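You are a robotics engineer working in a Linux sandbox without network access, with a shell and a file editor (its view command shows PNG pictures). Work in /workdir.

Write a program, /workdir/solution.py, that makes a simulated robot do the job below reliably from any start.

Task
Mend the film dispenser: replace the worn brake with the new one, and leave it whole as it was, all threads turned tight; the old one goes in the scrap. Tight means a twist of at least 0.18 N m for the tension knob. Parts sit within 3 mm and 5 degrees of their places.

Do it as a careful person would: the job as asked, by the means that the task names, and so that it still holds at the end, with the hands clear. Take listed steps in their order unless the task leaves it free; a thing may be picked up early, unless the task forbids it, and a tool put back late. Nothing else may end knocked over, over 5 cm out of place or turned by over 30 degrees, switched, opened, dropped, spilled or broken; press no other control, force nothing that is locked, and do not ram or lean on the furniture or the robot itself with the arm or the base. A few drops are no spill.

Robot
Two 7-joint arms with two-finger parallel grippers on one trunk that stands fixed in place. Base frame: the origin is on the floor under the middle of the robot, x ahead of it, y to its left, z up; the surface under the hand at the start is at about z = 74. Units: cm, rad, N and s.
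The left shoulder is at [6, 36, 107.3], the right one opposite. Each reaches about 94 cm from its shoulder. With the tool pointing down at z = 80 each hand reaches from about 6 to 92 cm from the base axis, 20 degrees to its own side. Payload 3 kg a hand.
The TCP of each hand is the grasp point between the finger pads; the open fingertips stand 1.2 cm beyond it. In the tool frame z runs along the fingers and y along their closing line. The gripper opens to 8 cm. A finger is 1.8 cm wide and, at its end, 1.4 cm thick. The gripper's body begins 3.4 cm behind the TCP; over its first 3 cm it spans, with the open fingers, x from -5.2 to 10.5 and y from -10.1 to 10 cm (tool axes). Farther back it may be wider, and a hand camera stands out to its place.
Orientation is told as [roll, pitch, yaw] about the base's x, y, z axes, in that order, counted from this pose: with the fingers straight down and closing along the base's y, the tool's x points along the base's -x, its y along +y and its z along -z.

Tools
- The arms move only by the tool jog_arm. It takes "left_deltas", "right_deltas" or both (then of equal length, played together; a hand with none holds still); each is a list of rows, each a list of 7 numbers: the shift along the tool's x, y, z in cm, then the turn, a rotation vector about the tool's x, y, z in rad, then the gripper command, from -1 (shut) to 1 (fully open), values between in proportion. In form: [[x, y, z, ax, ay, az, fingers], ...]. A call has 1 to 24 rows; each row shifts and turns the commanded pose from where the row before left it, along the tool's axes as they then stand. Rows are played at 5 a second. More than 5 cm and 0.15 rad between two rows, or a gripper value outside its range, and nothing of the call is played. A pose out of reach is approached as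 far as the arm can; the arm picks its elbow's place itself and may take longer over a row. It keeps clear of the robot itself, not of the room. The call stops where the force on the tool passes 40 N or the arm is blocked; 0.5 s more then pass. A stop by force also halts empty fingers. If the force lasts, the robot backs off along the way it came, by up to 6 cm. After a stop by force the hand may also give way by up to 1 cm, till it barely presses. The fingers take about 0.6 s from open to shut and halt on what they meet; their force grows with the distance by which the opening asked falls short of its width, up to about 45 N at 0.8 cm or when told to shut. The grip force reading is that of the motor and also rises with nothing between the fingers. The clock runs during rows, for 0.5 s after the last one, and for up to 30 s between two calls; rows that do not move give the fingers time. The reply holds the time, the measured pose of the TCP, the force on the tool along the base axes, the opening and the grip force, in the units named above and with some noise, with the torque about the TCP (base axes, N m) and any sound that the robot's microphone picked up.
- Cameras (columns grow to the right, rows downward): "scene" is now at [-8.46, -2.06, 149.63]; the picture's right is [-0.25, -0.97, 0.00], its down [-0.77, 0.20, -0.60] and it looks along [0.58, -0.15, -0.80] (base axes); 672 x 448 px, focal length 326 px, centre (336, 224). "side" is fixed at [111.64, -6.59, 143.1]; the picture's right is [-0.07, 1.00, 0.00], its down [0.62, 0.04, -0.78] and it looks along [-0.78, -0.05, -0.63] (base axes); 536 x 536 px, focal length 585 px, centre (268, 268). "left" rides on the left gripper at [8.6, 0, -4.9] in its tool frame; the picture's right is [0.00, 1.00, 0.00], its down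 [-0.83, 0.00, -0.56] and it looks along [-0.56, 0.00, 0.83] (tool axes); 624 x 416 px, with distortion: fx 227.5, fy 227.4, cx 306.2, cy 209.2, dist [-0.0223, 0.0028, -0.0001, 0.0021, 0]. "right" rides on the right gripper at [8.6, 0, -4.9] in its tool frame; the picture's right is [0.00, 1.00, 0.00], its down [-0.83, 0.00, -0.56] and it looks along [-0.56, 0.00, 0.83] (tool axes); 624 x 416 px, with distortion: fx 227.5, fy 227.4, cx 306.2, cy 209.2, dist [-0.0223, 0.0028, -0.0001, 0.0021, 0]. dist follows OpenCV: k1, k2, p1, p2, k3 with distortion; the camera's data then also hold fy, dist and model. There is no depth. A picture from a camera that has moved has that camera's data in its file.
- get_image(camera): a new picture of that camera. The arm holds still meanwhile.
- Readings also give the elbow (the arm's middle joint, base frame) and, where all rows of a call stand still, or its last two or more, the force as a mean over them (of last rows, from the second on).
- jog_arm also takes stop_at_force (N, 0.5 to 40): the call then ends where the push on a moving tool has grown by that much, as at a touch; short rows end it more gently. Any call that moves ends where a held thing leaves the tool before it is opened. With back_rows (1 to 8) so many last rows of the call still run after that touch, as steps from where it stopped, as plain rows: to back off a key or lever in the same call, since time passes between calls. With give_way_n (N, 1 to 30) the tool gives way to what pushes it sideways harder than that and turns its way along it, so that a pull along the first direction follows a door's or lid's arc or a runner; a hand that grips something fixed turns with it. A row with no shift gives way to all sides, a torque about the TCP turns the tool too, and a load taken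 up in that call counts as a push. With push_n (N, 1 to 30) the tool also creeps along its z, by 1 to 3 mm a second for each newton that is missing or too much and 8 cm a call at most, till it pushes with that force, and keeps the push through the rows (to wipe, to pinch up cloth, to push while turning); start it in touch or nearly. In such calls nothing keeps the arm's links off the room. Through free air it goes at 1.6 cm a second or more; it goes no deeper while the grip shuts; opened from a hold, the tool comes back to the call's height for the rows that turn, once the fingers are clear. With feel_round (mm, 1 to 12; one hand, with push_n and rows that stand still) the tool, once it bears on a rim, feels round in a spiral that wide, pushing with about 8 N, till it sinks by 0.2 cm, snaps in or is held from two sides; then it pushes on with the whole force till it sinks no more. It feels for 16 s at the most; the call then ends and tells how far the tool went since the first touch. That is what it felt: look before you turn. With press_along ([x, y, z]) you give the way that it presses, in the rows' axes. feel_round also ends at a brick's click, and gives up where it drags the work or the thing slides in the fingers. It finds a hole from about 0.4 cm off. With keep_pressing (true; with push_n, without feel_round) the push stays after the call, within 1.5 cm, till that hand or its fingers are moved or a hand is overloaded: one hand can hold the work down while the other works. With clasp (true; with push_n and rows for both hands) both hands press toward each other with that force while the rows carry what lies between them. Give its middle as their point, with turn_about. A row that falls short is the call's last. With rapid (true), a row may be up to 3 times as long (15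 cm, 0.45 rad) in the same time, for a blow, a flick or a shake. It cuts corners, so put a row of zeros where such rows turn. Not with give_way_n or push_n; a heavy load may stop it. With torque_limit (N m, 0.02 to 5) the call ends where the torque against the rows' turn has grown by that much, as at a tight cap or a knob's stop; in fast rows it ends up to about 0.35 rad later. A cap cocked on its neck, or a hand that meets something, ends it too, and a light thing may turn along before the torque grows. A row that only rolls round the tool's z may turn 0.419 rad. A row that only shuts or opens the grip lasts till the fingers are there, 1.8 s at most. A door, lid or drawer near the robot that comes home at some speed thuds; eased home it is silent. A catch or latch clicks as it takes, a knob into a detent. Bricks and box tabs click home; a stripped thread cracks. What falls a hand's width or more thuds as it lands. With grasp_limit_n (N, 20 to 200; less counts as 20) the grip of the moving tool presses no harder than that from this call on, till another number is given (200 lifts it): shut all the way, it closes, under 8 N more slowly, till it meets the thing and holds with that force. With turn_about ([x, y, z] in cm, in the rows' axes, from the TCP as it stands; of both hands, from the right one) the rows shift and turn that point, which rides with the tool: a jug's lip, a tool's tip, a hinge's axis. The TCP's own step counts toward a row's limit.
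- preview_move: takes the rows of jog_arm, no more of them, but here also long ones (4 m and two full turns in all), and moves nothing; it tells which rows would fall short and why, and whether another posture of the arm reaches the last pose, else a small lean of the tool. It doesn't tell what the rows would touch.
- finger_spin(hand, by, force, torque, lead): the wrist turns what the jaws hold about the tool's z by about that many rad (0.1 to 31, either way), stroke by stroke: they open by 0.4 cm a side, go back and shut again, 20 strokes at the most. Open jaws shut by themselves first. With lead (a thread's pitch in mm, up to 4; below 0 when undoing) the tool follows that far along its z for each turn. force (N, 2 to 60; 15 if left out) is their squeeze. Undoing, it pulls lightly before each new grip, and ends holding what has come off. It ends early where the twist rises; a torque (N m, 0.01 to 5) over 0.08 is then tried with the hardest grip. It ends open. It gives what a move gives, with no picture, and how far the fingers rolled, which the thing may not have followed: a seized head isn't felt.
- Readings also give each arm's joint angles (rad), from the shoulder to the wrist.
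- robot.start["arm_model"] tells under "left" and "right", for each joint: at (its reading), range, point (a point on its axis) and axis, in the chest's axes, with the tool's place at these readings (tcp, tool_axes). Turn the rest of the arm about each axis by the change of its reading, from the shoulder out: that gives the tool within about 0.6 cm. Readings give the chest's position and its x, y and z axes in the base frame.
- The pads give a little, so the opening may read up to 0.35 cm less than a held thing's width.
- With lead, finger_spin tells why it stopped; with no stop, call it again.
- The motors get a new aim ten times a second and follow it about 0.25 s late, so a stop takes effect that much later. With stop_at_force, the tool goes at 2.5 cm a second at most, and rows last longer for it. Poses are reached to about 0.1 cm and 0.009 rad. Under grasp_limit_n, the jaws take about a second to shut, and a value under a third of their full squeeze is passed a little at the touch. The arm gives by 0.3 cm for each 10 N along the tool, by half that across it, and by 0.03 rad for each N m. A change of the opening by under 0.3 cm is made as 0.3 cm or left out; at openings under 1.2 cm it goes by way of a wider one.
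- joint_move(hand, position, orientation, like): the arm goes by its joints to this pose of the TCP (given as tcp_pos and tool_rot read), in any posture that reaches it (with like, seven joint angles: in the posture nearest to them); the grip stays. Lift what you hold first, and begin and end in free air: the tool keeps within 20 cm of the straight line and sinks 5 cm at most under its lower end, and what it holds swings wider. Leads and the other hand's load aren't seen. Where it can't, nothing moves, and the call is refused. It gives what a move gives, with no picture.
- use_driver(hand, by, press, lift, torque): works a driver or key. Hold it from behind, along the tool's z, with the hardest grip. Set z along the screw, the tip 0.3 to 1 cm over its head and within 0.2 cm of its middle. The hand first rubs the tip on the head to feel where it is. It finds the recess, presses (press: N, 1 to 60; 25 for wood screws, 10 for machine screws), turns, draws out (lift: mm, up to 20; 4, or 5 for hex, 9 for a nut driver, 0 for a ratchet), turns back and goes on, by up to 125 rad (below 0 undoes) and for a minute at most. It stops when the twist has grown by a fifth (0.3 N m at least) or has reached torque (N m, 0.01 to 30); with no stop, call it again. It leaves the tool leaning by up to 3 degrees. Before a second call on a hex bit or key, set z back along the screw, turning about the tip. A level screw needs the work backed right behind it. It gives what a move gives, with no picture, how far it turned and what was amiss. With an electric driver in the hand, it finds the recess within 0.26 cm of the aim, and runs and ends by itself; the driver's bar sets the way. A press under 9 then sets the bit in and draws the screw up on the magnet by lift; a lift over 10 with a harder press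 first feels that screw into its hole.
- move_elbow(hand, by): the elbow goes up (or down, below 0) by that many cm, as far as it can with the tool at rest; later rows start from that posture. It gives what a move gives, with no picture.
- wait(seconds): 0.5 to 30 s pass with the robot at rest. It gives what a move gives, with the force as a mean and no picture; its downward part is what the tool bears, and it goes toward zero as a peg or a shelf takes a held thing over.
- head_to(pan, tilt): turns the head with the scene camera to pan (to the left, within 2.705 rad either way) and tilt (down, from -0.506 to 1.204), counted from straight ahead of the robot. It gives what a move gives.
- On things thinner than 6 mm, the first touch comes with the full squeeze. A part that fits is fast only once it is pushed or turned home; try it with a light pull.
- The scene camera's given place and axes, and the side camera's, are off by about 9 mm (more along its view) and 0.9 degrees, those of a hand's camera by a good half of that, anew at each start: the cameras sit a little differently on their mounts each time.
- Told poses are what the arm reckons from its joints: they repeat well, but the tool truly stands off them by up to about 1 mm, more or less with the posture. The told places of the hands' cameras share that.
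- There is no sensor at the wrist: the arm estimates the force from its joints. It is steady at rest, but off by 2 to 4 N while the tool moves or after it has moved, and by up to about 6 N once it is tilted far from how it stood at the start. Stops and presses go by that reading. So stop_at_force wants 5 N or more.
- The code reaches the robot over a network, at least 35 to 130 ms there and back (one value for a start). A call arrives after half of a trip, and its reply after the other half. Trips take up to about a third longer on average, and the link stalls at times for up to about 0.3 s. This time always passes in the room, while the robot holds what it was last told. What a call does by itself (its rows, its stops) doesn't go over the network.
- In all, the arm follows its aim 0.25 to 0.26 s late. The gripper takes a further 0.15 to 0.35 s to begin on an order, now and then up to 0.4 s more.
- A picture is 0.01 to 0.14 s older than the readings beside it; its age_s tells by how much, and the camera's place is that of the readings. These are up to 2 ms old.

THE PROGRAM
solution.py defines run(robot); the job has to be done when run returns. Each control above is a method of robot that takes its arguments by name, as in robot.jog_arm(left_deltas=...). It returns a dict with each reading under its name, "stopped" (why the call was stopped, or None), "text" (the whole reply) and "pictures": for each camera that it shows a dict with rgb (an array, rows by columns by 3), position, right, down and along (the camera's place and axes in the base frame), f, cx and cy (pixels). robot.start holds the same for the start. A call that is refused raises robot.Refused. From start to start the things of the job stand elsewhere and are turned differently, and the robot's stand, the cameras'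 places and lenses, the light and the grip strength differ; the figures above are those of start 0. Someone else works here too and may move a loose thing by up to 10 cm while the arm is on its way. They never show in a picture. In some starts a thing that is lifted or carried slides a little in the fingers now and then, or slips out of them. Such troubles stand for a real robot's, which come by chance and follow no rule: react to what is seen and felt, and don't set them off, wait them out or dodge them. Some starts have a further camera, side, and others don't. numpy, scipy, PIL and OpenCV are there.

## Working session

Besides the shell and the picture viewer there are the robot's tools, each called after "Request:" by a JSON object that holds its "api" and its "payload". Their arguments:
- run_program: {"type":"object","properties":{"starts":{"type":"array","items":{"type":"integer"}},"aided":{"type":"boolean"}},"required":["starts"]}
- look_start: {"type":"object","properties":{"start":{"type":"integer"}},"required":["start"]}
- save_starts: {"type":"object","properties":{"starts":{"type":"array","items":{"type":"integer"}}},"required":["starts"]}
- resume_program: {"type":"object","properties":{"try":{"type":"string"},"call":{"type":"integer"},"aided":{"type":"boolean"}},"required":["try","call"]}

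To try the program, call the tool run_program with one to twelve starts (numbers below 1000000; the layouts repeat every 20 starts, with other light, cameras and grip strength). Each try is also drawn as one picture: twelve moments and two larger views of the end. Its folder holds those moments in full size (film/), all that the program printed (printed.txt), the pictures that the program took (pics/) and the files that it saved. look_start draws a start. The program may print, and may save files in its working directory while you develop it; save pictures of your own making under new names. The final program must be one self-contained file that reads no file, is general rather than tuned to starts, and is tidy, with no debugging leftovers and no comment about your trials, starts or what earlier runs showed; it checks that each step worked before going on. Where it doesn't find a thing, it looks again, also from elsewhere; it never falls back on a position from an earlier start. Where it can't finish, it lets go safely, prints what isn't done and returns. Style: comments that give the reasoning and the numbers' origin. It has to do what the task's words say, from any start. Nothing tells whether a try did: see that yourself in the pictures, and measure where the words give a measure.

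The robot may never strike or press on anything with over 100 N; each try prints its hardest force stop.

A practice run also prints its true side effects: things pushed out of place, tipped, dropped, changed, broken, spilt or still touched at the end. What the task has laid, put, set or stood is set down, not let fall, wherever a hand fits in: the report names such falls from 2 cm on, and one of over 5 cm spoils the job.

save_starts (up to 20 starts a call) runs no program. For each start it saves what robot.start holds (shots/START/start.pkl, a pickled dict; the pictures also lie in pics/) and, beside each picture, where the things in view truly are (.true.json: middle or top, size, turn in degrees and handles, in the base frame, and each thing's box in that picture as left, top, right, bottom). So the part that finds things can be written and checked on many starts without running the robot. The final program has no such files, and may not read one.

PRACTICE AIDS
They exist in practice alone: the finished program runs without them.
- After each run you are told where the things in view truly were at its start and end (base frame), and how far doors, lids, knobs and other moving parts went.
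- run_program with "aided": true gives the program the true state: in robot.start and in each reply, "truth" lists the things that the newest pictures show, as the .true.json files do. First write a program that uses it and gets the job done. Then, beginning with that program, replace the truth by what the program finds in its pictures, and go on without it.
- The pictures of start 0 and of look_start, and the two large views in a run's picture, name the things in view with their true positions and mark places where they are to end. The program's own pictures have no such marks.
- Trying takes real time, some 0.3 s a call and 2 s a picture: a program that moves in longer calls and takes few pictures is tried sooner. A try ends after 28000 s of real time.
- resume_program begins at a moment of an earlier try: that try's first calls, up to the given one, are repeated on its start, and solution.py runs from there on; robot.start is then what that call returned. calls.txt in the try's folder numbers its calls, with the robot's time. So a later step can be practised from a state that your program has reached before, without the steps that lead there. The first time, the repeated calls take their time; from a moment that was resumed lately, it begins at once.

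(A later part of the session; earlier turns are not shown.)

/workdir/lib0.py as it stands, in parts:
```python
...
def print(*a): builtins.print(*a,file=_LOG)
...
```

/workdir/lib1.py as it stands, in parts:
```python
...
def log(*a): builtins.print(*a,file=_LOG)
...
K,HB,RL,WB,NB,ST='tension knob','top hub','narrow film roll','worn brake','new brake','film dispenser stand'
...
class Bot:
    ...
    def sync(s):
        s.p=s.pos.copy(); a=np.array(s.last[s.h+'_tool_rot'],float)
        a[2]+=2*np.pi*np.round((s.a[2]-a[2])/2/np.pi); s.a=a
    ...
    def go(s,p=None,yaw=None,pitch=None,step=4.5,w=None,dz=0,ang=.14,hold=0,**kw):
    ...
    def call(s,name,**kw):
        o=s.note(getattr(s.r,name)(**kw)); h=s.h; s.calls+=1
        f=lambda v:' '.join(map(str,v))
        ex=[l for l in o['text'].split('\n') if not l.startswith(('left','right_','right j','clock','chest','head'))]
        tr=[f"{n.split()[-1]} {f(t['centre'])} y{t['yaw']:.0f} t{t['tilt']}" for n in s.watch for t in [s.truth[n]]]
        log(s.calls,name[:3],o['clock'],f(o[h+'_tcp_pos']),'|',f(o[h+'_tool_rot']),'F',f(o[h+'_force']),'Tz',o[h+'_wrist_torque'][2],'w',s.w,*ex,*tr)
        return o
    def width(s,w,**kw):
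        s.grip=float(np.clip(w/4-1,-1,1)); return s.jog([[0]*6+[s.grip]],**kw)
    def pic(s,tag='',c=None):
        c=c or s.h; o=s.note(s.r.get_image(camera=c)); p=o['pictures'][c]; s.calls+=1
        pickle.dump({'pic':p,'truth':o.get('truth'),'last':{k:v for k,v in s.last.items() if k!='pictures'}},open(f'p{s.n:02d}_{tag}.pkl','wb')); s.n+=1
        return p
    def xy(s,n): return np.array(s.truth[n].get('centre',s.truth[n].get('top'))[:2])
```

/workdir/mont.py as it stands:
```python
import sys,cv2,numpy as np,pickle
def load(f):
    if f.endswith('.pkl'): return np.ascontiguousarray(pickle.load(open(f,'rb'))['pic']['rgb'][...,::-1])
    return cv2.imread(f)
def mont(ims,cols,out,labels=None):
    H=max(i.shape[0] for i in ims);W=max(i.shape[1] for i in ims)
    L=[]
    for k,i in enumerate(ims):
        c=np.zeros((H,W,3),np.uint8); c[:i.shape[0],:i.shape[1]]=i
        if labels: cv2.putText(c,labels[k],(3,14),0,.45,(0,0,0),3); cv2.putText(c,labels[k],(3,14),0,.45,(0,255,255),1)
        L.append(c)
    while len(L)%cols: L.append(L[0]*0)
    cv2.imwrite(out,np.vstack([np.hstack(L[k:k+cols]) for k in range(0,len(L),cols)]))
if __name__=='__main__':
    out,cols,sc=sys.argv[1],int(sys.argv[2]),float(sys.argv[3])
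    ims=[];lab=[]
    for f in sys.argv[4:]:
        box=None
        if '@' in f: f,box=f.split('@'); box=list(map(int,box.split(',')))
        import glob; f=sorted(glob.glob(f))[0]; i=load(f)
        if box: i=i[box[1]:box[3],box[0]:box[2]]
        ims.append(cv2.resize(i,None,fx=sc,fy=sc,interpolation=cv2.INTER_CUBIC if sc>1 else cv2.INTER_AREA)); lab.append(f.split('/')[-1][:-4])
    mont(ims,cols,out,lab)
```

View /workdir/v/a.png

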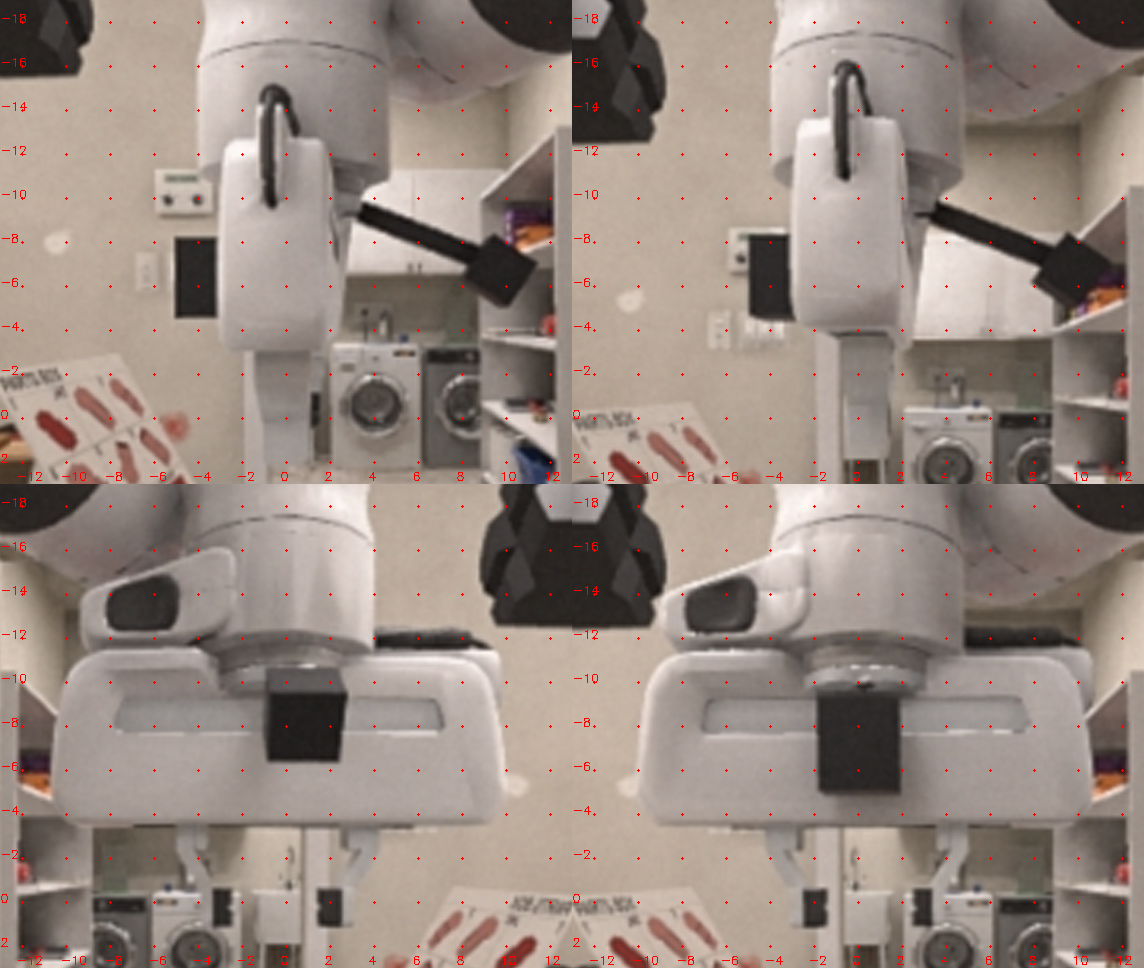

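```bash
cd /workdir; sed -i 's/        i=load(f)/        import glob; f=sorted(glob.glob(f))[0]; i=load(f)/' mont.py; R=runs/007_start0; B=@150,0,470,416; python3 mont.py v/b.png 4 0.9 $R/p00*$B $R/p02*$B $R/p03*$B $R/p04*$B $R/p07*$B $R/p08*$B $R/p09*$B $R/p13*$B $R/p16*$B $R/p17*$B $R/p18*$B $R/p19*@110,0,430,416 && echo ok
```

```text
ok
```

View /workdir/v/b.png

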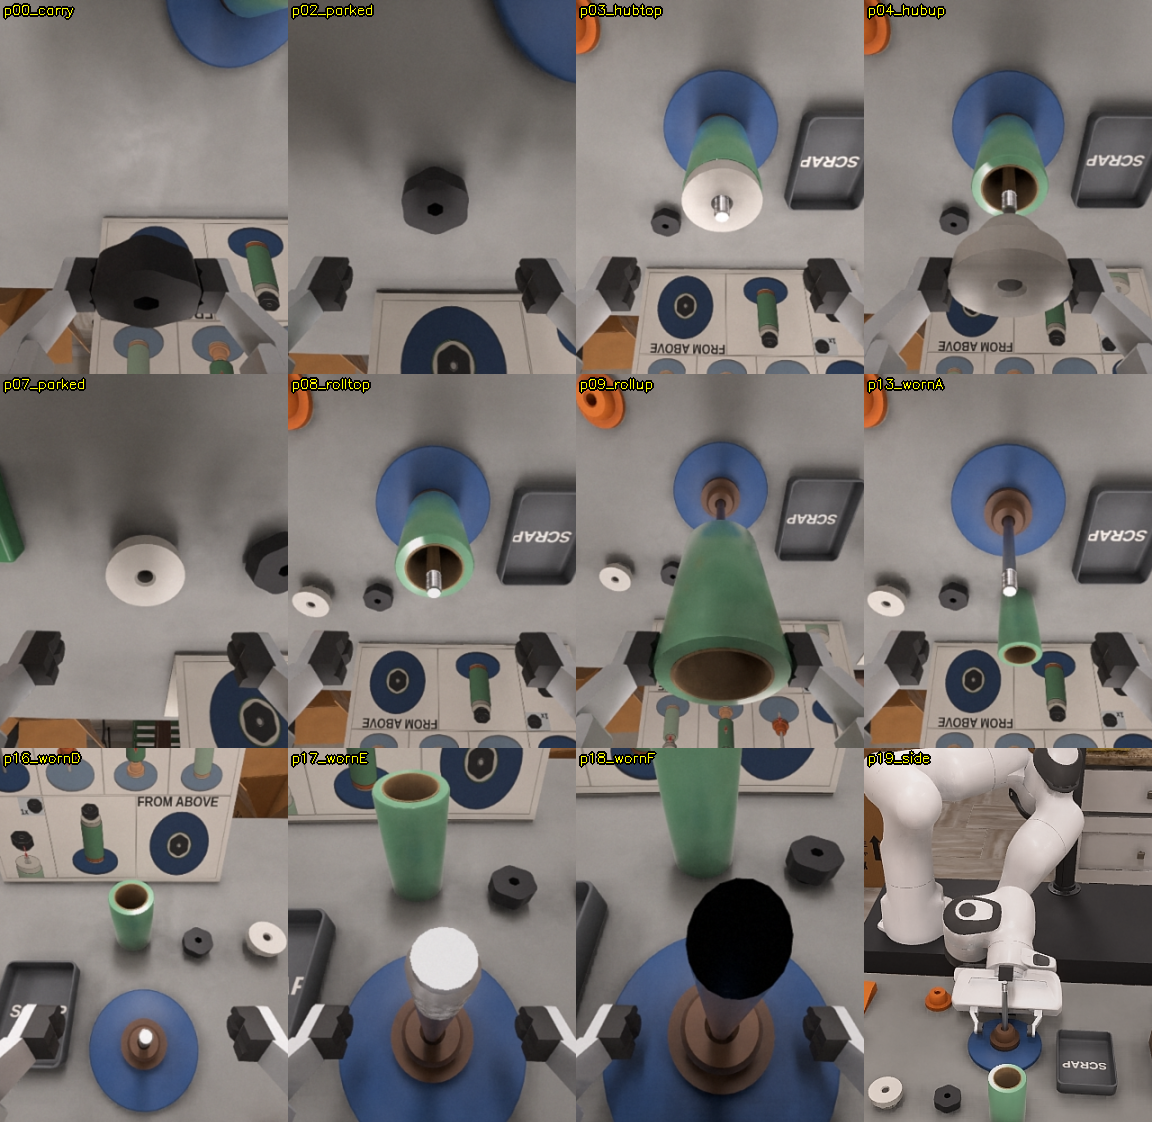

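```bash
cd /workdir; cat > kin_t.py <<'EOF'
import numpy as np,pickle,time
from scipy.spatial.transform import Rotation as Rot
import cv2
d=pickle.load(open('shots/0/start.pkl','rb'))
R0=np.diag([-1.,1,-1])
def rot(a): return Rot.from_euler('xyz',a).as_matrix()@R0
class Chain:
    def __init__(s,d,h):
        m=d['arm_model'][h]; c=np.array(d['chest position'])
        s.q0=np.array(m['at']); s.lo,s.hi=np.array(m['range']).T; s.pt=np.array(m['point'])+c; s.ax=np.array(m['axis']); s.tcp=np.array(m['tcp'])+c; s.R=np.array(m['tool_axes']).T
    def fk(s,q):
        R=np.eye(3);t=np.zeros(3);P=[];A=[]
        for i in range(7):
            P.append(R@s.pt[i]+t);A.append(R@s.ax[i])
            Q=cv2.Rodrigues(s.ax[i]*(q[i]-s.q0[i]))[0]
            t=t+R@(s.pt[i]-Q@s.pt[i]);R=R@Q
        return R@s.tcp+t,R@s.R,np.array(P),np.array(A)
    def ik(s,p,R,q,n=40):
        for i in range(n):
            t,Q,P,A=s.fk(q)
            e=np.r_[(p-t)/30,cv2.Rodrigues(R@Q.T)[0].ravel()]
            J=np.vstack([np.cross(A,t-P).T/30,A.T])
            Ji=J.T@np.linalg.inv(J@J.T+1e-4*np.eye(6))
            g=np.maximum(0,.7-(q-s.lo))-np.maximum(0,.7-(s.hi-q))
            g[2]-=.02*q[2]
            dq=Ji@e+(g-Ji@J@g)*.5*(i<n-3)
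            q=np.clip(q+dq*min(1,.3/max(abs(dq).max(),1e-9)),s.lo,s.hi)
        return q,np.linalg.norm(e)
if __name__=='__main__':
  for h in('right','left'):
    c=Chain(d,h); print(h,'heading  ',*[f'{a:5d}' for a in range(-180,181,30)])
    for xy in[(33,-26),(34,-34),(35,0),(44,-11),(40,-18),(56,-1),(56,-20),(70,-1),(76,-14),(48,13),(73,18),(37,2)]:
        out=[]
        for a in range(-180,181,30):
            best=-1
            for yaw in np.radians([a+180,a-180,a-540,a+540]):
                az=np.arctan2(xy[1]-c.pt[0,1],xy[0]-6)
                j7=(az-yaw)*(1 if h=='right' else -1)
                if not -4.8<j7<3.2: continue
                q=c.q0; m=9
                y0=az-np.clip(j7,-3,1.5)*(1 if h=='right' else -1)
                for f in np.linspace(0,1,5): q,e=c.ik(np.array([*xy,94]),rot([0,0,y0*f]),q,8)
                for f in np.linspace(0,1,5): q,e=c.ik(np.array([*xy,94]),rot([0,1.1*f,y0+(yaw-y0)*f]),q,10)
                for z in (94,86,77):
                    q,e=c.ik(np.array([*xy,z]),rot([0,1.1,yaw]),q,20); m=min(m,min((q-c.lo).min(),(c.hi-q).min()) if e<.01 else -1)
                best=max(best,m)
            out.append(best)
        print(f'{str(xy):15s}',*[f'{m:5.2f}' if m>=0 else '    -' for m in out])
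EOF
time python3 kin_t.py
```

```text
right heading    -180  -150  -120   -90   -60   -30     0    30    60    90   120   150   180
(33, -26)        0.68  0.71  0.61  0.41  0.15     -     -     -     -  0.07  0.33  0.55  0.68
(34, -34)        0.69  0.64  0.49  0.26     -     -     -     -     -  0.19  0.43  0.61  0.69
(35, 0)          0.90  0.79  0.76  0.83  0.95  0.65  0.40     -     -  0.34  0.53  0.82  0.90
(44, -11)        0.86  0.80  0.83  0.93  0.76  0.47  0.32     -  0.30  0.42  0.68  0.98  0.86
(40, -18)        0.99  0.96  0.99  0.77  0.49  0.22  0.14     -  0.09  0.26  0.53  0.80  0.99
(56, -1)            -     -     -  0.51  0.78  0.94  0.61     -  0.41  0.88  0.84  0.61     -
(56, -20)        0.61  0.59  0.72  0.89  0.81  0.57  0.17  0.04  0.55  0.75  0.92  0.75  0.61
(70, -1)            -     -     -     -  0.47  0.74  0.62     -  0.75  0.70  0.42     -     -
(76, -14)           -     -     -     -  0.59  0.78  0.31  0.15  0.78  0.63     -     -     -
(48, 13)            -     -     -     -  0.54  0.79  0.90  0.25  0.02  0.91  0.83  0.63     -
(73, 18)            -     -     -     -     -     -     -  0.20  0.40     -     -     -     -
(37, 2)          0.83  0.71  0.69  0.77  0.90  0.74  0.48  0.22     -  0.43  0.62  0.91  0.83
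left heading    -180  -150  -120   -90   -60   -30     0    30    60    90   120   150   180
(33, -26)        0.26  0.69  0.85  0.43     -  0.67  0.80  0.58     -     -     -     -  0.26
(34, -34)           -  0.45  0.68  0.52  0.05  0.75  0.60     -     -     -     -     -     -
(35, 0)          0.91  0.83  0.53  0.34     -  0.24  0.40  0.65  0.97  0.85  0.78  0.81  0.91
(44, -11)        0.50  0.76  0.93  0.78     -  0.28  0.84  0.88  0.67  0.25     -     -  0.50
(40, -18)        0.40  0.73  0.89  0.64     -  0.47  0.92  0.76  0.47     -     -     -  0.40
(56, -1)            -  0.59  0.83  0.91  0.37     -  0.68  0.93  0.74  0.43     -     -     -
(56, -20)           -     -  0.57  0.73  0.15  0.36  0.74  0.52     -     -     -     -     -
(70, -1)            -     -  0.39  0.69  0.71     -  0.69  0.71  0.39     -     -     -     -
(76, -14)           -     -     -     -     -  0.20     -     -     -     -     -     -     -
(48, 13)         0.79  0.92  0.80  0.52  0.38     -  0.38  0.50  0.78  0.92  0.80  0.74  0.79
(73, 18)            -     -  0.37  0.72  0.87  0.18  0.18  0.87  0.73  0.37     -     -     -
(37, 2)          0.90  0.86  0.56  0.35  0.07  0.16  0.38  0.61  0.92  0.87  0.79  0.81  0.90
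real	0m9.894s
user	0m9.921s
sys	0m0.059s
```

```bash
cd /workdir; sed -n 79,81p runs/007_start0/calls.txt; sed -i "s/        tr=\[f/        ex=[e.replace('(right hand): the force on the tool changed by as much as was asked; the commanded pose now lies on the row\\\\'s line, as far along as the tool got','F') for e in ex]\n        tr=[f/" lib1.py; cat > body.py <<'EOF'
def run(robot):
    b=Bot(robot); D=np.array([44.15,-11.58]); th=np.radians(64)
    hd=np.radians(110); u=np.array([np.cos(hd),np.sin(hd)]); yaw=hd-np.pi; G=D-.6*u
    b.watch=[WB]
    b.go([*G,96],yaw,th,ang=.3); b.pic('over'); log(b.last['right_joint angles'])
    b.go([*G,81]); b.go([*G,78.4],step=.3,stop_at_force=6); b.width(0); b.pic('held')
    b.go(dz=16,step=1.5); b.pic('up'); log(b.truth[ST])
    T=b.xy('scrap')
    b.go([*T,96],yaw,np.radians(46)); b.pic('tray'); b.go([*T,85],step=1,stop_at_force=8); b.pic('tray2');b.pic('s','side')
    b.go([*T,96]); b.go([*T,96],0,ang=.3); b.go([T[0]-2,T[1],81]); b.go(dz=-4,step=.3,stop_at_force=6); b.pic('s','side'); b.width(8); b.go(dz=18); b.pic('intray')
    b.watch=[NB]
    hd=np.radians(150); u2=np.array([np.cos(hd),np.sin(hd)])
    b.go([*(b.xy(NB)-.6*u2),96],hd-np.pi,th,ang=.3)
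    for z in (84,81,81): b.go([*(b.xy(NB)-.6*u2),z]); b.pic('new')
    b.go([*(b.xy(NB)-.6*u2),76.8],step=.4,stop_at_force=6); b.width(0); b.pic('heldnew')
    off=rot(b.a).T@(np.array(b.truth[NB]['centre'])-b.pos)
    b.go(dz=18); G=D-(rot([0,th,yaw])@off)[:2]
    b.go([*G,94.5],yaw,ang=.3); b.pic('overrod')
    b.go(dz=-5,step=.3,stop_at_force=6); b.pic('on')
    b.go([*G,77.8],step=.5,stop_at_force=8); b.pic('seat'); b.width(8); b.go(dz=18); b.pic('done')
    b.go(None,0,0,ang=.3)
    for n,zg,zt,zs in((RL,83.5,100,86.3),(HB,77.35,94,88.15),(K,75.75,92.5,89.75)):
        b.watch=[n]
        b.go([*b.xy(n),95])
        for z in (7,4,4): b.go([*(b.xy(n)-[.07,0]),zg+z]); b.pic('find')
        b.go([*(b.xy(n)-[.07,0]),zg],step=1); b.width(0); off=b.xy(n)-b.pos[:2]; log('off',off)
        b.go([*b.p[:2],zt+.5]); b.go([*(b.xy(ST)-off),zt]); b.pic('over')
        b.go([*b.p[:2],zs-.5],step=.5,stop_at_force=6); b.pic('seat')
        if n!=K: b.width(8); b.go([*b.p[:2],95]); b.pic('done')
    log(b.truth[ST])
EOF
cat lib1.py body.py > solution.py; python3 -m py_compile solution.py
```

```text
79 121.2 s jog_arm
80 121.3 s get_image
81 122.2 s jog_arm
```

Request:
{"api": "resume_program", "payload": {"try": "007_start0", "call": 80, "aided": true}}

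```text
start 0: the program ran to its end; ended at 223 s after 91 calls; force stops 1, the hardest at 40 N; side effects: wrapper knob is still touched; picture: runs/008_start0/film.png
truly, at the start (base frame, cm): film dispenser stand middle [44.2, -11.5, 81.7], turned -90.0 degrees; new brake middle [33.1, -25.8, 75.6], turned -121.0 degrees; narrow film roll middle [44.2, -11.5, 81.8], turned -90.0 degrees; top hub middle [44.2, -11.5, 86.4], turned -90.0 degrees; tension knob middle [44.2, -11.5, 89.2], turned -90.0 degrees; worn brake middle [44.2, -11.5, 77.2], turned -90.0 degrees; scrap top [48.0, 2.8, 74.4], turned 90.0 degrees; hook pack middle [54.5, -41.5, 75.0], turned -92.0 degrees; caster wheel middle [53.4, 17.5, 81.7], turned to 0.0 degrees (shut 0.0, open 360.0); screw tin middle [44.5, -41.5, 75.0], turned -100.0 degrees; caster wheel middle [45.4, 17.5, 81.7], turned to -0.0 degrees (shut 0.0, open 360.0); pin pack middle [51.5, -49.2, 75.0], turned -84.0 degrees; caster wheel middle [53.4, 24.5, 81.7], turned to 0.0 degrees (shut 0.0, open 360.0); caster wheel middle [45.4, 24.5, 81.7], turned to -0.0 degrees (shut 0.0, open 360.0); brake caster middle [53.2, 17.5, 78.4], turned 0.0 degrees; plain caster middle [44.2, 17.5, 78.4], turned 0.0 degrees
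truly, at the end (base frame, cm): film dispenser stand middle [44.2, -11.6, 81.7], turned -88.0 degrees; new brake middle [44.2, -11.6, 77.2], turned -161.0 degrees; narrow film roll middle [44.2, -11.6, 81.8], turned -88.0 degrees; top hub middle [44.2, -11.6, 86.4], turned -88.0 degrees; tension knob middle [44.2, -11.6, 90.1], turned 93.0 degrees; worn brake middle [45.4, 2.8, 76.0], turned -14.0 degrees; scrap top [47.9, 1.4, 74.4], turned 94.0 degrees; scrap tray middle [47.9, 1.4, 75.4], turned -86.0 degrees; caster wheel middle [45.4, 17.5, 81.7], turned to -0.0 degrees (shut 0.0, open 360.0); caster wheel middle [45.4, 24.5, 81.7], turned to -0.0 degrees (shut 0.0, open 360.0); plain caster middle [44.2, 17.5, 78.4], turned 0.0 degrees; caster wheel middle [53.4, 17.5, 81.7], turned to 0.0 degrees (shut 0.0, open 360.0); caster wheel middle [53.4, 24.5, 81.7], turned to 0.0 degrees (shut 0.0, open 360.0); brake caster middle [53.2, 17.5, 78.4], turned 0.0 degrees; screw tin middle [44.5, -41.5, 75.0], turned -100.0 degrees; plain caster middle [44.2, 24.5, 78.4], turned 0.0 degrees
truly, parts that move: caster wheel turns from 0 (shut) to 360 (open) degrees: 0 at the start, 0 to 0 on the way, 0 at the end; caster wheel turns from 0 (shut) to 360 (open) degrees: -0 at the start, -0 to -0 on the way, -0 at the end; caster wheel turns from 0 (shut) to 360 (open) degrees: 0 at the start, 0 to 0 on the way, 0 at the end; caster wheel turns from 0 (shut) to 360 (open) degrees: -0 at the start, -0 to -0 on the way, -0 at the end; red parts box inner wall turns from 90 (shut) to 0 (open) degrees: -0 at the start, -0 to -0 on the way, -0 at the end
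```

```bash
cd /workdir; R=$(ls -d runs/* | tail -1); echo $R; cut -c1-200 $R/log.txt | sed 's/ jog//'
```

```text
runs/008_start0
1 123.0 44.45 -12.17 96.02 | -0.002 1.117 -1.224 F 1.8 -1.1 2.0 Tz -0.09 w 7.96 brake 44.2 -11.6 77.2 y-88 t0
[0.044, 0.08, 0.148, 2.45, 1.169, 1.281, 0.637]
3 124.5 44.3 -12.19 80.95 | -0.003 1.12 -1.22 F 2.8 -0.9 2.0 Tz 0.13 w 7.96 brake 44.2 -11.6 77.2 y-88 t0
4 126.8 44.32 -12.2 78.37 | -0.005 1.119 -1.223 F 1.7 -2.6 2.9 Tz 0.14 w 7.96 brake 44.2 -11.6 77.2 y-88 t0
5 128.5 44.33 -12.2 78.37 | -0.005 1.117 -1.223 F 1.6 -2.5 3.1 Tz 0.12 w 3.48 brake 44.1 -11.6 77.2 y-88 t0
7 131.3 44.37 -12.14 94.41 | -0.007 1.117 -1.225 F 1.8 -1.3 0.1 Tz -0.06 w 3.48 brake 44.2 -11.6 93.2 y-88 t0
{'name': 'film dispenser stand', 'centre': [44.2, -11.6, 81.7], 'size': [13.6, 13.6, 15.3], 'yaw': -88.0, 'tilt': 0, 'foot_top_z': [74.0, 89.3]}
9 132.7 48.0 2.81 95.96 | -0.004 0.805 -1.225 F 1.2 -2.9 1.4 Tz -0.03 w 3.48 brake 47.9 3.0 94.7 y-89 t18
11 137.7 48.0 2.73 85.01 | -0.004 0.805 -1.225 F 0.7 0.9 2.4 Tz 0.24 w 3.48 brake 47.9 2.9 83.7 y-89 t18
14 139.0 48.02 2.72 96.05 | -0.003 0.803 -1.225 F 2.5 -0.1 1.7 Tz 0.07 w 3.48 brake 47.9 2.9 94.8 y-89 t18
15 140.6 48.11 2.57 96.01 | -0.005 0.81 -0.005 F 2.7 -4.4 0.0 Tz -0.42 w 3.48 brake 47.9 2.6 94.7 y-19 t18
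16 142.0 46.0 2.73 80.99 | 0.002 0.805 0.002 F 1.7 -2.4 0.4 Tz -0.35 w 3.48 brake 45.8 2.7 79.7 y-18 t18
17 145.0 46.02 2.71 78.01 | 0.002 0.806 0.0 F 2.2 -3.4 1.9 Tz -0.33 w 3.48 stopped in row 12 F brake 45.8 2.7 76.7 y-18 t17
19 146.6 46.04 2.74 78.13 | 0.007 0.806 0.003 F 1.3 -3.2 1.4 Tz -0.32 w 7.1 stops so far: 1, the hardest at 40 N stopped in row 1 (right hand): the force on the tool passed its limit at 40 N (the 
20 148.0 46.04 2.65 96.17 | 0.007 0.805 0.002 F 1.9 -4.9 0.9 Tz -0.52 w 8.0 stops so far: 1, the hardest at 40 N brake 45.4 2.8 76.0 y-14 t0
22 150.0 33.66 -26.03 96.1 | 0.012 1.121 -0.519 F 1.5 -3.5 2.0 Tz -0.45 w 8.0 stops so far: 1, the hardest at 40 N brake 33.1 -25.8 75.6 y-121 t0
23 151.1 33.68 -26.1 84.04 | 0.007 1.126 -0.517 F 2.8 -7.9 2.7 Tz -0.83 w 8.0 stops so far: 1, the hardest at 40 N brake 33.1 -25.8 75.6 y-121 t0
25 152.0 33.62 -26.07 81.06 | 0.007 1.124 -0.518 F 2.6 -4.5 2.5 Tz -0.42 w 8.0 stops so far: 1, the hardest at 40 N brake 33.1 -25.8 75.6 y-121 t0
27 152.8 33.62 -26.1 81.07 | 0.005 1.12 -0.52 F 2.5 -4.6 2.2 Tz -0.42 w 8.0 stops so far: 1, the hardest at 40 N brake 33.1 -25.8 75.6 y-121 t0
29 155.7 33.56 -26.07 76.84 | 0.005 1.122 -0.52 F 2.2 -5.2 1.7 Tz -0.38 w 8.0 stops so far: 1, the hardest at 40 N brake 33.1 -25.8 75.6 y-121 t0
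30 157.2 33.55 -26.07 76.85 | 0.005 1.122 -0.52 F 2.1 -5.3 1.8 Tz -0.39 w 3.56 stops so far: 1, the hardest at 40 N brake 33.1 -25.8 75.6 y-121 t0
32 158.6 33.66 -26.16 94.85 | 0.003 1.12 -0.52 F 2.2 -4.4 2.0 Tz -0.47 w 3.56 stops so far: 1, the hardest at 40 N brake 33.2 -25.9 93.6 y-121 t0
33 160.0 44.35 -12.1 94.49 | -0.017 1.126 -1.234 F 1.5 -3.0 1.6 Tz 0.05 w 3.56 stops so far: 1, the hardest at 40 N brake 44.2 -11.6 93.3 y-161 t1
35 164.0 44.34 -12.03 89.58 | -0.014 1.124 -1.231 F 1.2 -1.9 1.6 Tz -0.02 w 3.56 stops so far: 1, the hardest at 40 N brake 44.1 -11.5 88.3 y-161 t0
37 169.6 44.31 -12.09 78.44 | -0.011 1.124 -1.229 F 2.0 -2.8 2.0 Tz -0.17 w 3.56 stops so far: 1, the hardest at 40 N stopped in row 24 F brake 44.1 -11.6 77.2 y-161 t0
39 171.2 44.3 -12.09 78.44 | -0.011 1.124 -1.229 F 1.8 -2.4 1.1 Tz -0.17 w 8.0 stops so far: 1, the hardest at 40 N brake 44.1 -11.6 77.2 y-161 t0
40 172.6 44.34 -12.13 96.47 | -0.007 1.119 -1.231 F 0.7 -1.4 1.5 Tz -0.01 w 8.0 stops so far: 1, the hardest at 40 N brake 44.1 -11.6 77.2 y-161 t0
42 174.4 44.41 -12.12 96.43 | 0.004 0.005 0.002 F 1.2 -0.1 0.2 Tz 0.08 w 8.0 stops so far: 1, the hardest at 40 N brake 44.1 -11.6 77.2 y-161 t0
43 175.8 60.14 -10.09 94.94 | 0.002 0.007 0.0 F 3.0 0.8 2.5 Tz 0.09 w 8.0 stops so far: 1, the hardest at 40 N roll 60.1 -10.0 79.0 y-88 t0
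44 176.9 60.03 -10.04 90.35 | 0.002 0.003 0.0 F 2.5 1.3 2.0 Tz 0.02 w 8.0 stops so far: 1, the hardest at 40 N roll 60.1 -10.0 79.0 y-88 t0
46 177.7 60.03 -10.06 87.43 | 0.002 0.003 0.0 F 1.8 1.0 1.0 Tz 0.06 w 8.0 stops so far: 1, the hardest at 40 N roll 60.1 -10.0 79.0 y-88 t0
48 178.5 60.02 -10.08 87.4 | 0.002 0.003 0.0 F 1.7 0.8 0.7 Tz 0.06 w 8.0 stops so far: 1, the hardest at 40 N roll 60.1 -10.0 79.0 y-88 t0
50 179.9 60.02 -9.98 83.42 | 0.002 0.003 0.0 F 0.8 0.3 1.2 Tz 0.13 w 8.0 stops so far: 1, the hardest at 40 N roll 60.1 -10.0 79.0 y-88 t0
51 181.6 60.02 -10.0 83.39 | 0.002 0.003 0.0 F 0.9 0.6 1.1 Tz 0.12 w 5.8 stops so far: 1, the hardest at 40 N roll 60.1 -10.0 79.0 y-88 t0
off [0.08 0.  ]
52 182.9 60.08 -10.09 100.47 | 0.002 0.005 0.0 F 1.0 0.8 -0.5 Tz 0.06 w 5.8 stops so far: 1, the hardest at 40 N roll 60.2 -10.1 96.1 y-88 t0
53 184.3 44.12 -11.72 99.97 | 0.002 0.002 0.0 F 1.9 1.5 -1.6 Tz 0.12 w 5.8 stops so far: 1, the hardest at 40 N roll 44.2 -11.7 95.6 y-88 t0
55 189.7 44.14 -11.62 88.29 | 0.002 0.003 0.0 F 1.2 0.6 -2.6 Tz 0.05 w 5.8 stops so far: 1, the hardest at 40 N roll 44.2 -11.6 83.9 y-88 t0
56 191.5 44.18 -11.61 86.19 | 0.002 0.002 0.0 F 1.4 1.3 -1.3 Tz 0.04 w 5.8 stops so far: 1, the hardest at 40 N stopped in row 5 F roll 44.2 -11.6 81.8 y-88 t0
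58 192.7 44.17 -11.61 86.19 | 0.002 0.002 0.0 F 1.4 1.2 -1.1 Tz 0.04 w 8.0 stops so far: 1, the hardest at 40 N roll 44.2 -11.6 81.8 y-88 t0
59 193.7 44.17 -11.69 95.0 | 0.003 0.002 0.0 F 3.3 1.5 -1.1 Tz 0.06 w 8.0 stops so far: 1, the hardest at 40 N roll 44.2 -11.6 81.8 y-88 t0
61 195.5 58.27 -30.08 94.88 | 0.003 0.005 0.0 F 0.9 1.4 0.7 Tz 0.09 w 8.0 stops so far: 1, the hardest at 40 N hub 58.2 -30.0 75.6 y-88 t0
62 196.8 58.09 -30.01 84.15 | 0.002 0.003 0.0 F 1.4 0.0 1.7 Tz 0.13 w 8.0 stops so far: 1, the hardest at 40 N hub 58.2 -30.0 75.6 y-88 t0
64 197.6 58.12 -29.99 81.3 | 0.002 0.002 -0.002 F 1.1 -0.7 2.0 Tz 0.17 w 8.0 stops so far: 1, the hardest at 40 N hub 58.2 -30.0 75.6 y-88 t0
66 198.5 58.08 -29.97 81.23 | 0.002 0.002 0.0 F 2.0 -0.8 1.4 Tz 0.09 w 8.0 stops so far: 1, the hardest at 40 N hub 58.2 -30.0 75.6 y-88 t0
68 199.9 58.06 -29.99 77.27 | 0.002 0.002 0.0 F 3.3 0.3 0.3 Tz 0.01 w 8.0 stops so far: 1, the hardest at 40 N hub 58.2 -30.0 75.6 y-88 t0
69 201.6 58.03 -29.98 77.19 | 0.002 0.002 0.0 F 3.4 0.5 0.1 Tz 0.0 w 5.3 stops so far: 1, the hardest at 40 N hub 58.2 -30.0 75.6 y-88 t0
off [ 0.17 -0.02]
70 202.9 58.13 -29.96 94.35 | 0.002 0.003 0.0 F 1.8 0.6 -0.4 Tz -0.04 w 5.3 stops so far: 1, the hardest at 40 N hub 58.3 -30.0 92.7 y-88 t0
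71 204.7 43.95 -11.56 94.01 | 0.002 0.003 0.0 F 2.9 -0.1 0.9 Tz 0.17 w 5.3 stops so far: 1, the hardest at 40 N hub 44.1 -11.6 92.4 y-88 t0
73 208.1 44.04 -11.57 88.04 | 0.002 0.002 0.0 F 2.1 0.5 0.0 Tz 0.12 w 5.28 stops so far: 1, the hardest at 40 N stopped in row 13 F hub 44.2 -11.6 86.4 y-88 t0
75 209.4 44.04 -11.57 88.03 | 0.002 0.003 0.0 F 2.1 0.7 -0.2 Tz 0.15 w 8.0 stops so far: 1, the hardest at 40 N hub 44.2 -11.6 86.4 y-88 t0
76 210.3 44.04 -11.6 94.93 | 0.002 0.002 0.0 F 2.6 1.6 -0.4 Tz -0.06 w 8.0 stops so far: 1, the hardest at 40 N hub 44.2 -11.6 86.4 y-88 t0
78 211.9 58.13 -19.94 94.86 | 0.002 0.005 0.0 F 1.6 0.1 0.5 Tz 0.0 w 8.0 stops so far: 1, the hardest at 40 N knob 58.1 -19.9 75.2 y92 t0
79 213.1 58.01 -19.84 82.65 | 0.0 0.003 0.0 F 1.8 -0.4 1.3 Tz 0.05 w 8.0 stops so far: 1, the hardest at 40 N knob 58.1 -19.9 75.2 y92 t0
81 213.9 57.99 -19.87 79.66 | 0.002 0.002 0.0 F 1.8 1.0 2.0 Tz 0.22 w 8.0 stops so far: 1, the hardest at 40 N knob 58.1 -19.9 75.2 y92 t0
83 214.8 57.99 -19.89 79.61 | 0.002 0.002 0.0 F 1.9 0.4 1.9 Tz 0.16 w 8.0 stops so far: 1, the hardest at 40 N knob 58.1 -19.9 75.2 y92 t0
85 216.2 57.96 -19.8 75.61 | 0.002 0.002 0.0 F 1.9 1.1 1.2 Tz 0.14 w 8.0 stops so far: 1, the hardest at 40 N knob 58.1 -19.9 75.2 y92 t0
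86 218.2 57.95 -19.81 75.63 | 0.0 0.002 0.0 F 2.4 1.3 0.5 Tz 0.08 w 4.38 stops so far: 1, the hardest at 40 N knob 58.0 -19.8 75.2 y92 t0
off [0.05 0.01]
87 219.6 58.02 -19.91 92.88 | 0.003 0.009 0.0 F 1.6 -1.0 0.1 Tz -0.02 w 4.38 stops so far: 1, the hardest at 40 N knob 58.1 -19.9 92.4 y92 t0
88 221.0 44.1 -11.66 92.51 | 0.004 0.006 0.0 F 2.0 0.0 0.7 Tz 0.05 w 4.38 stops so far: 1, the hardest at 40 N knob 44.2 -11.7 92.1 y92 t0
90 222.8 44.1 -11.57 90.53 | 0.002 0.004 0.0 F -1.1 1.5 0.4 Tz 0.01 w 4.38 stops so far: 1, the hardest at 40 N stopped in row 6 F knob 44.2 -11.6 90.1 y93 t0
{'name': 'film dispenser stand', 'centre': [44.2, -11.6, 81.7], 'size': [13.6, 13.6, 15.3], 'yaw': -88.0, 'tilt': 0, 'foot_top_z': [74.0, 89.3]}
```

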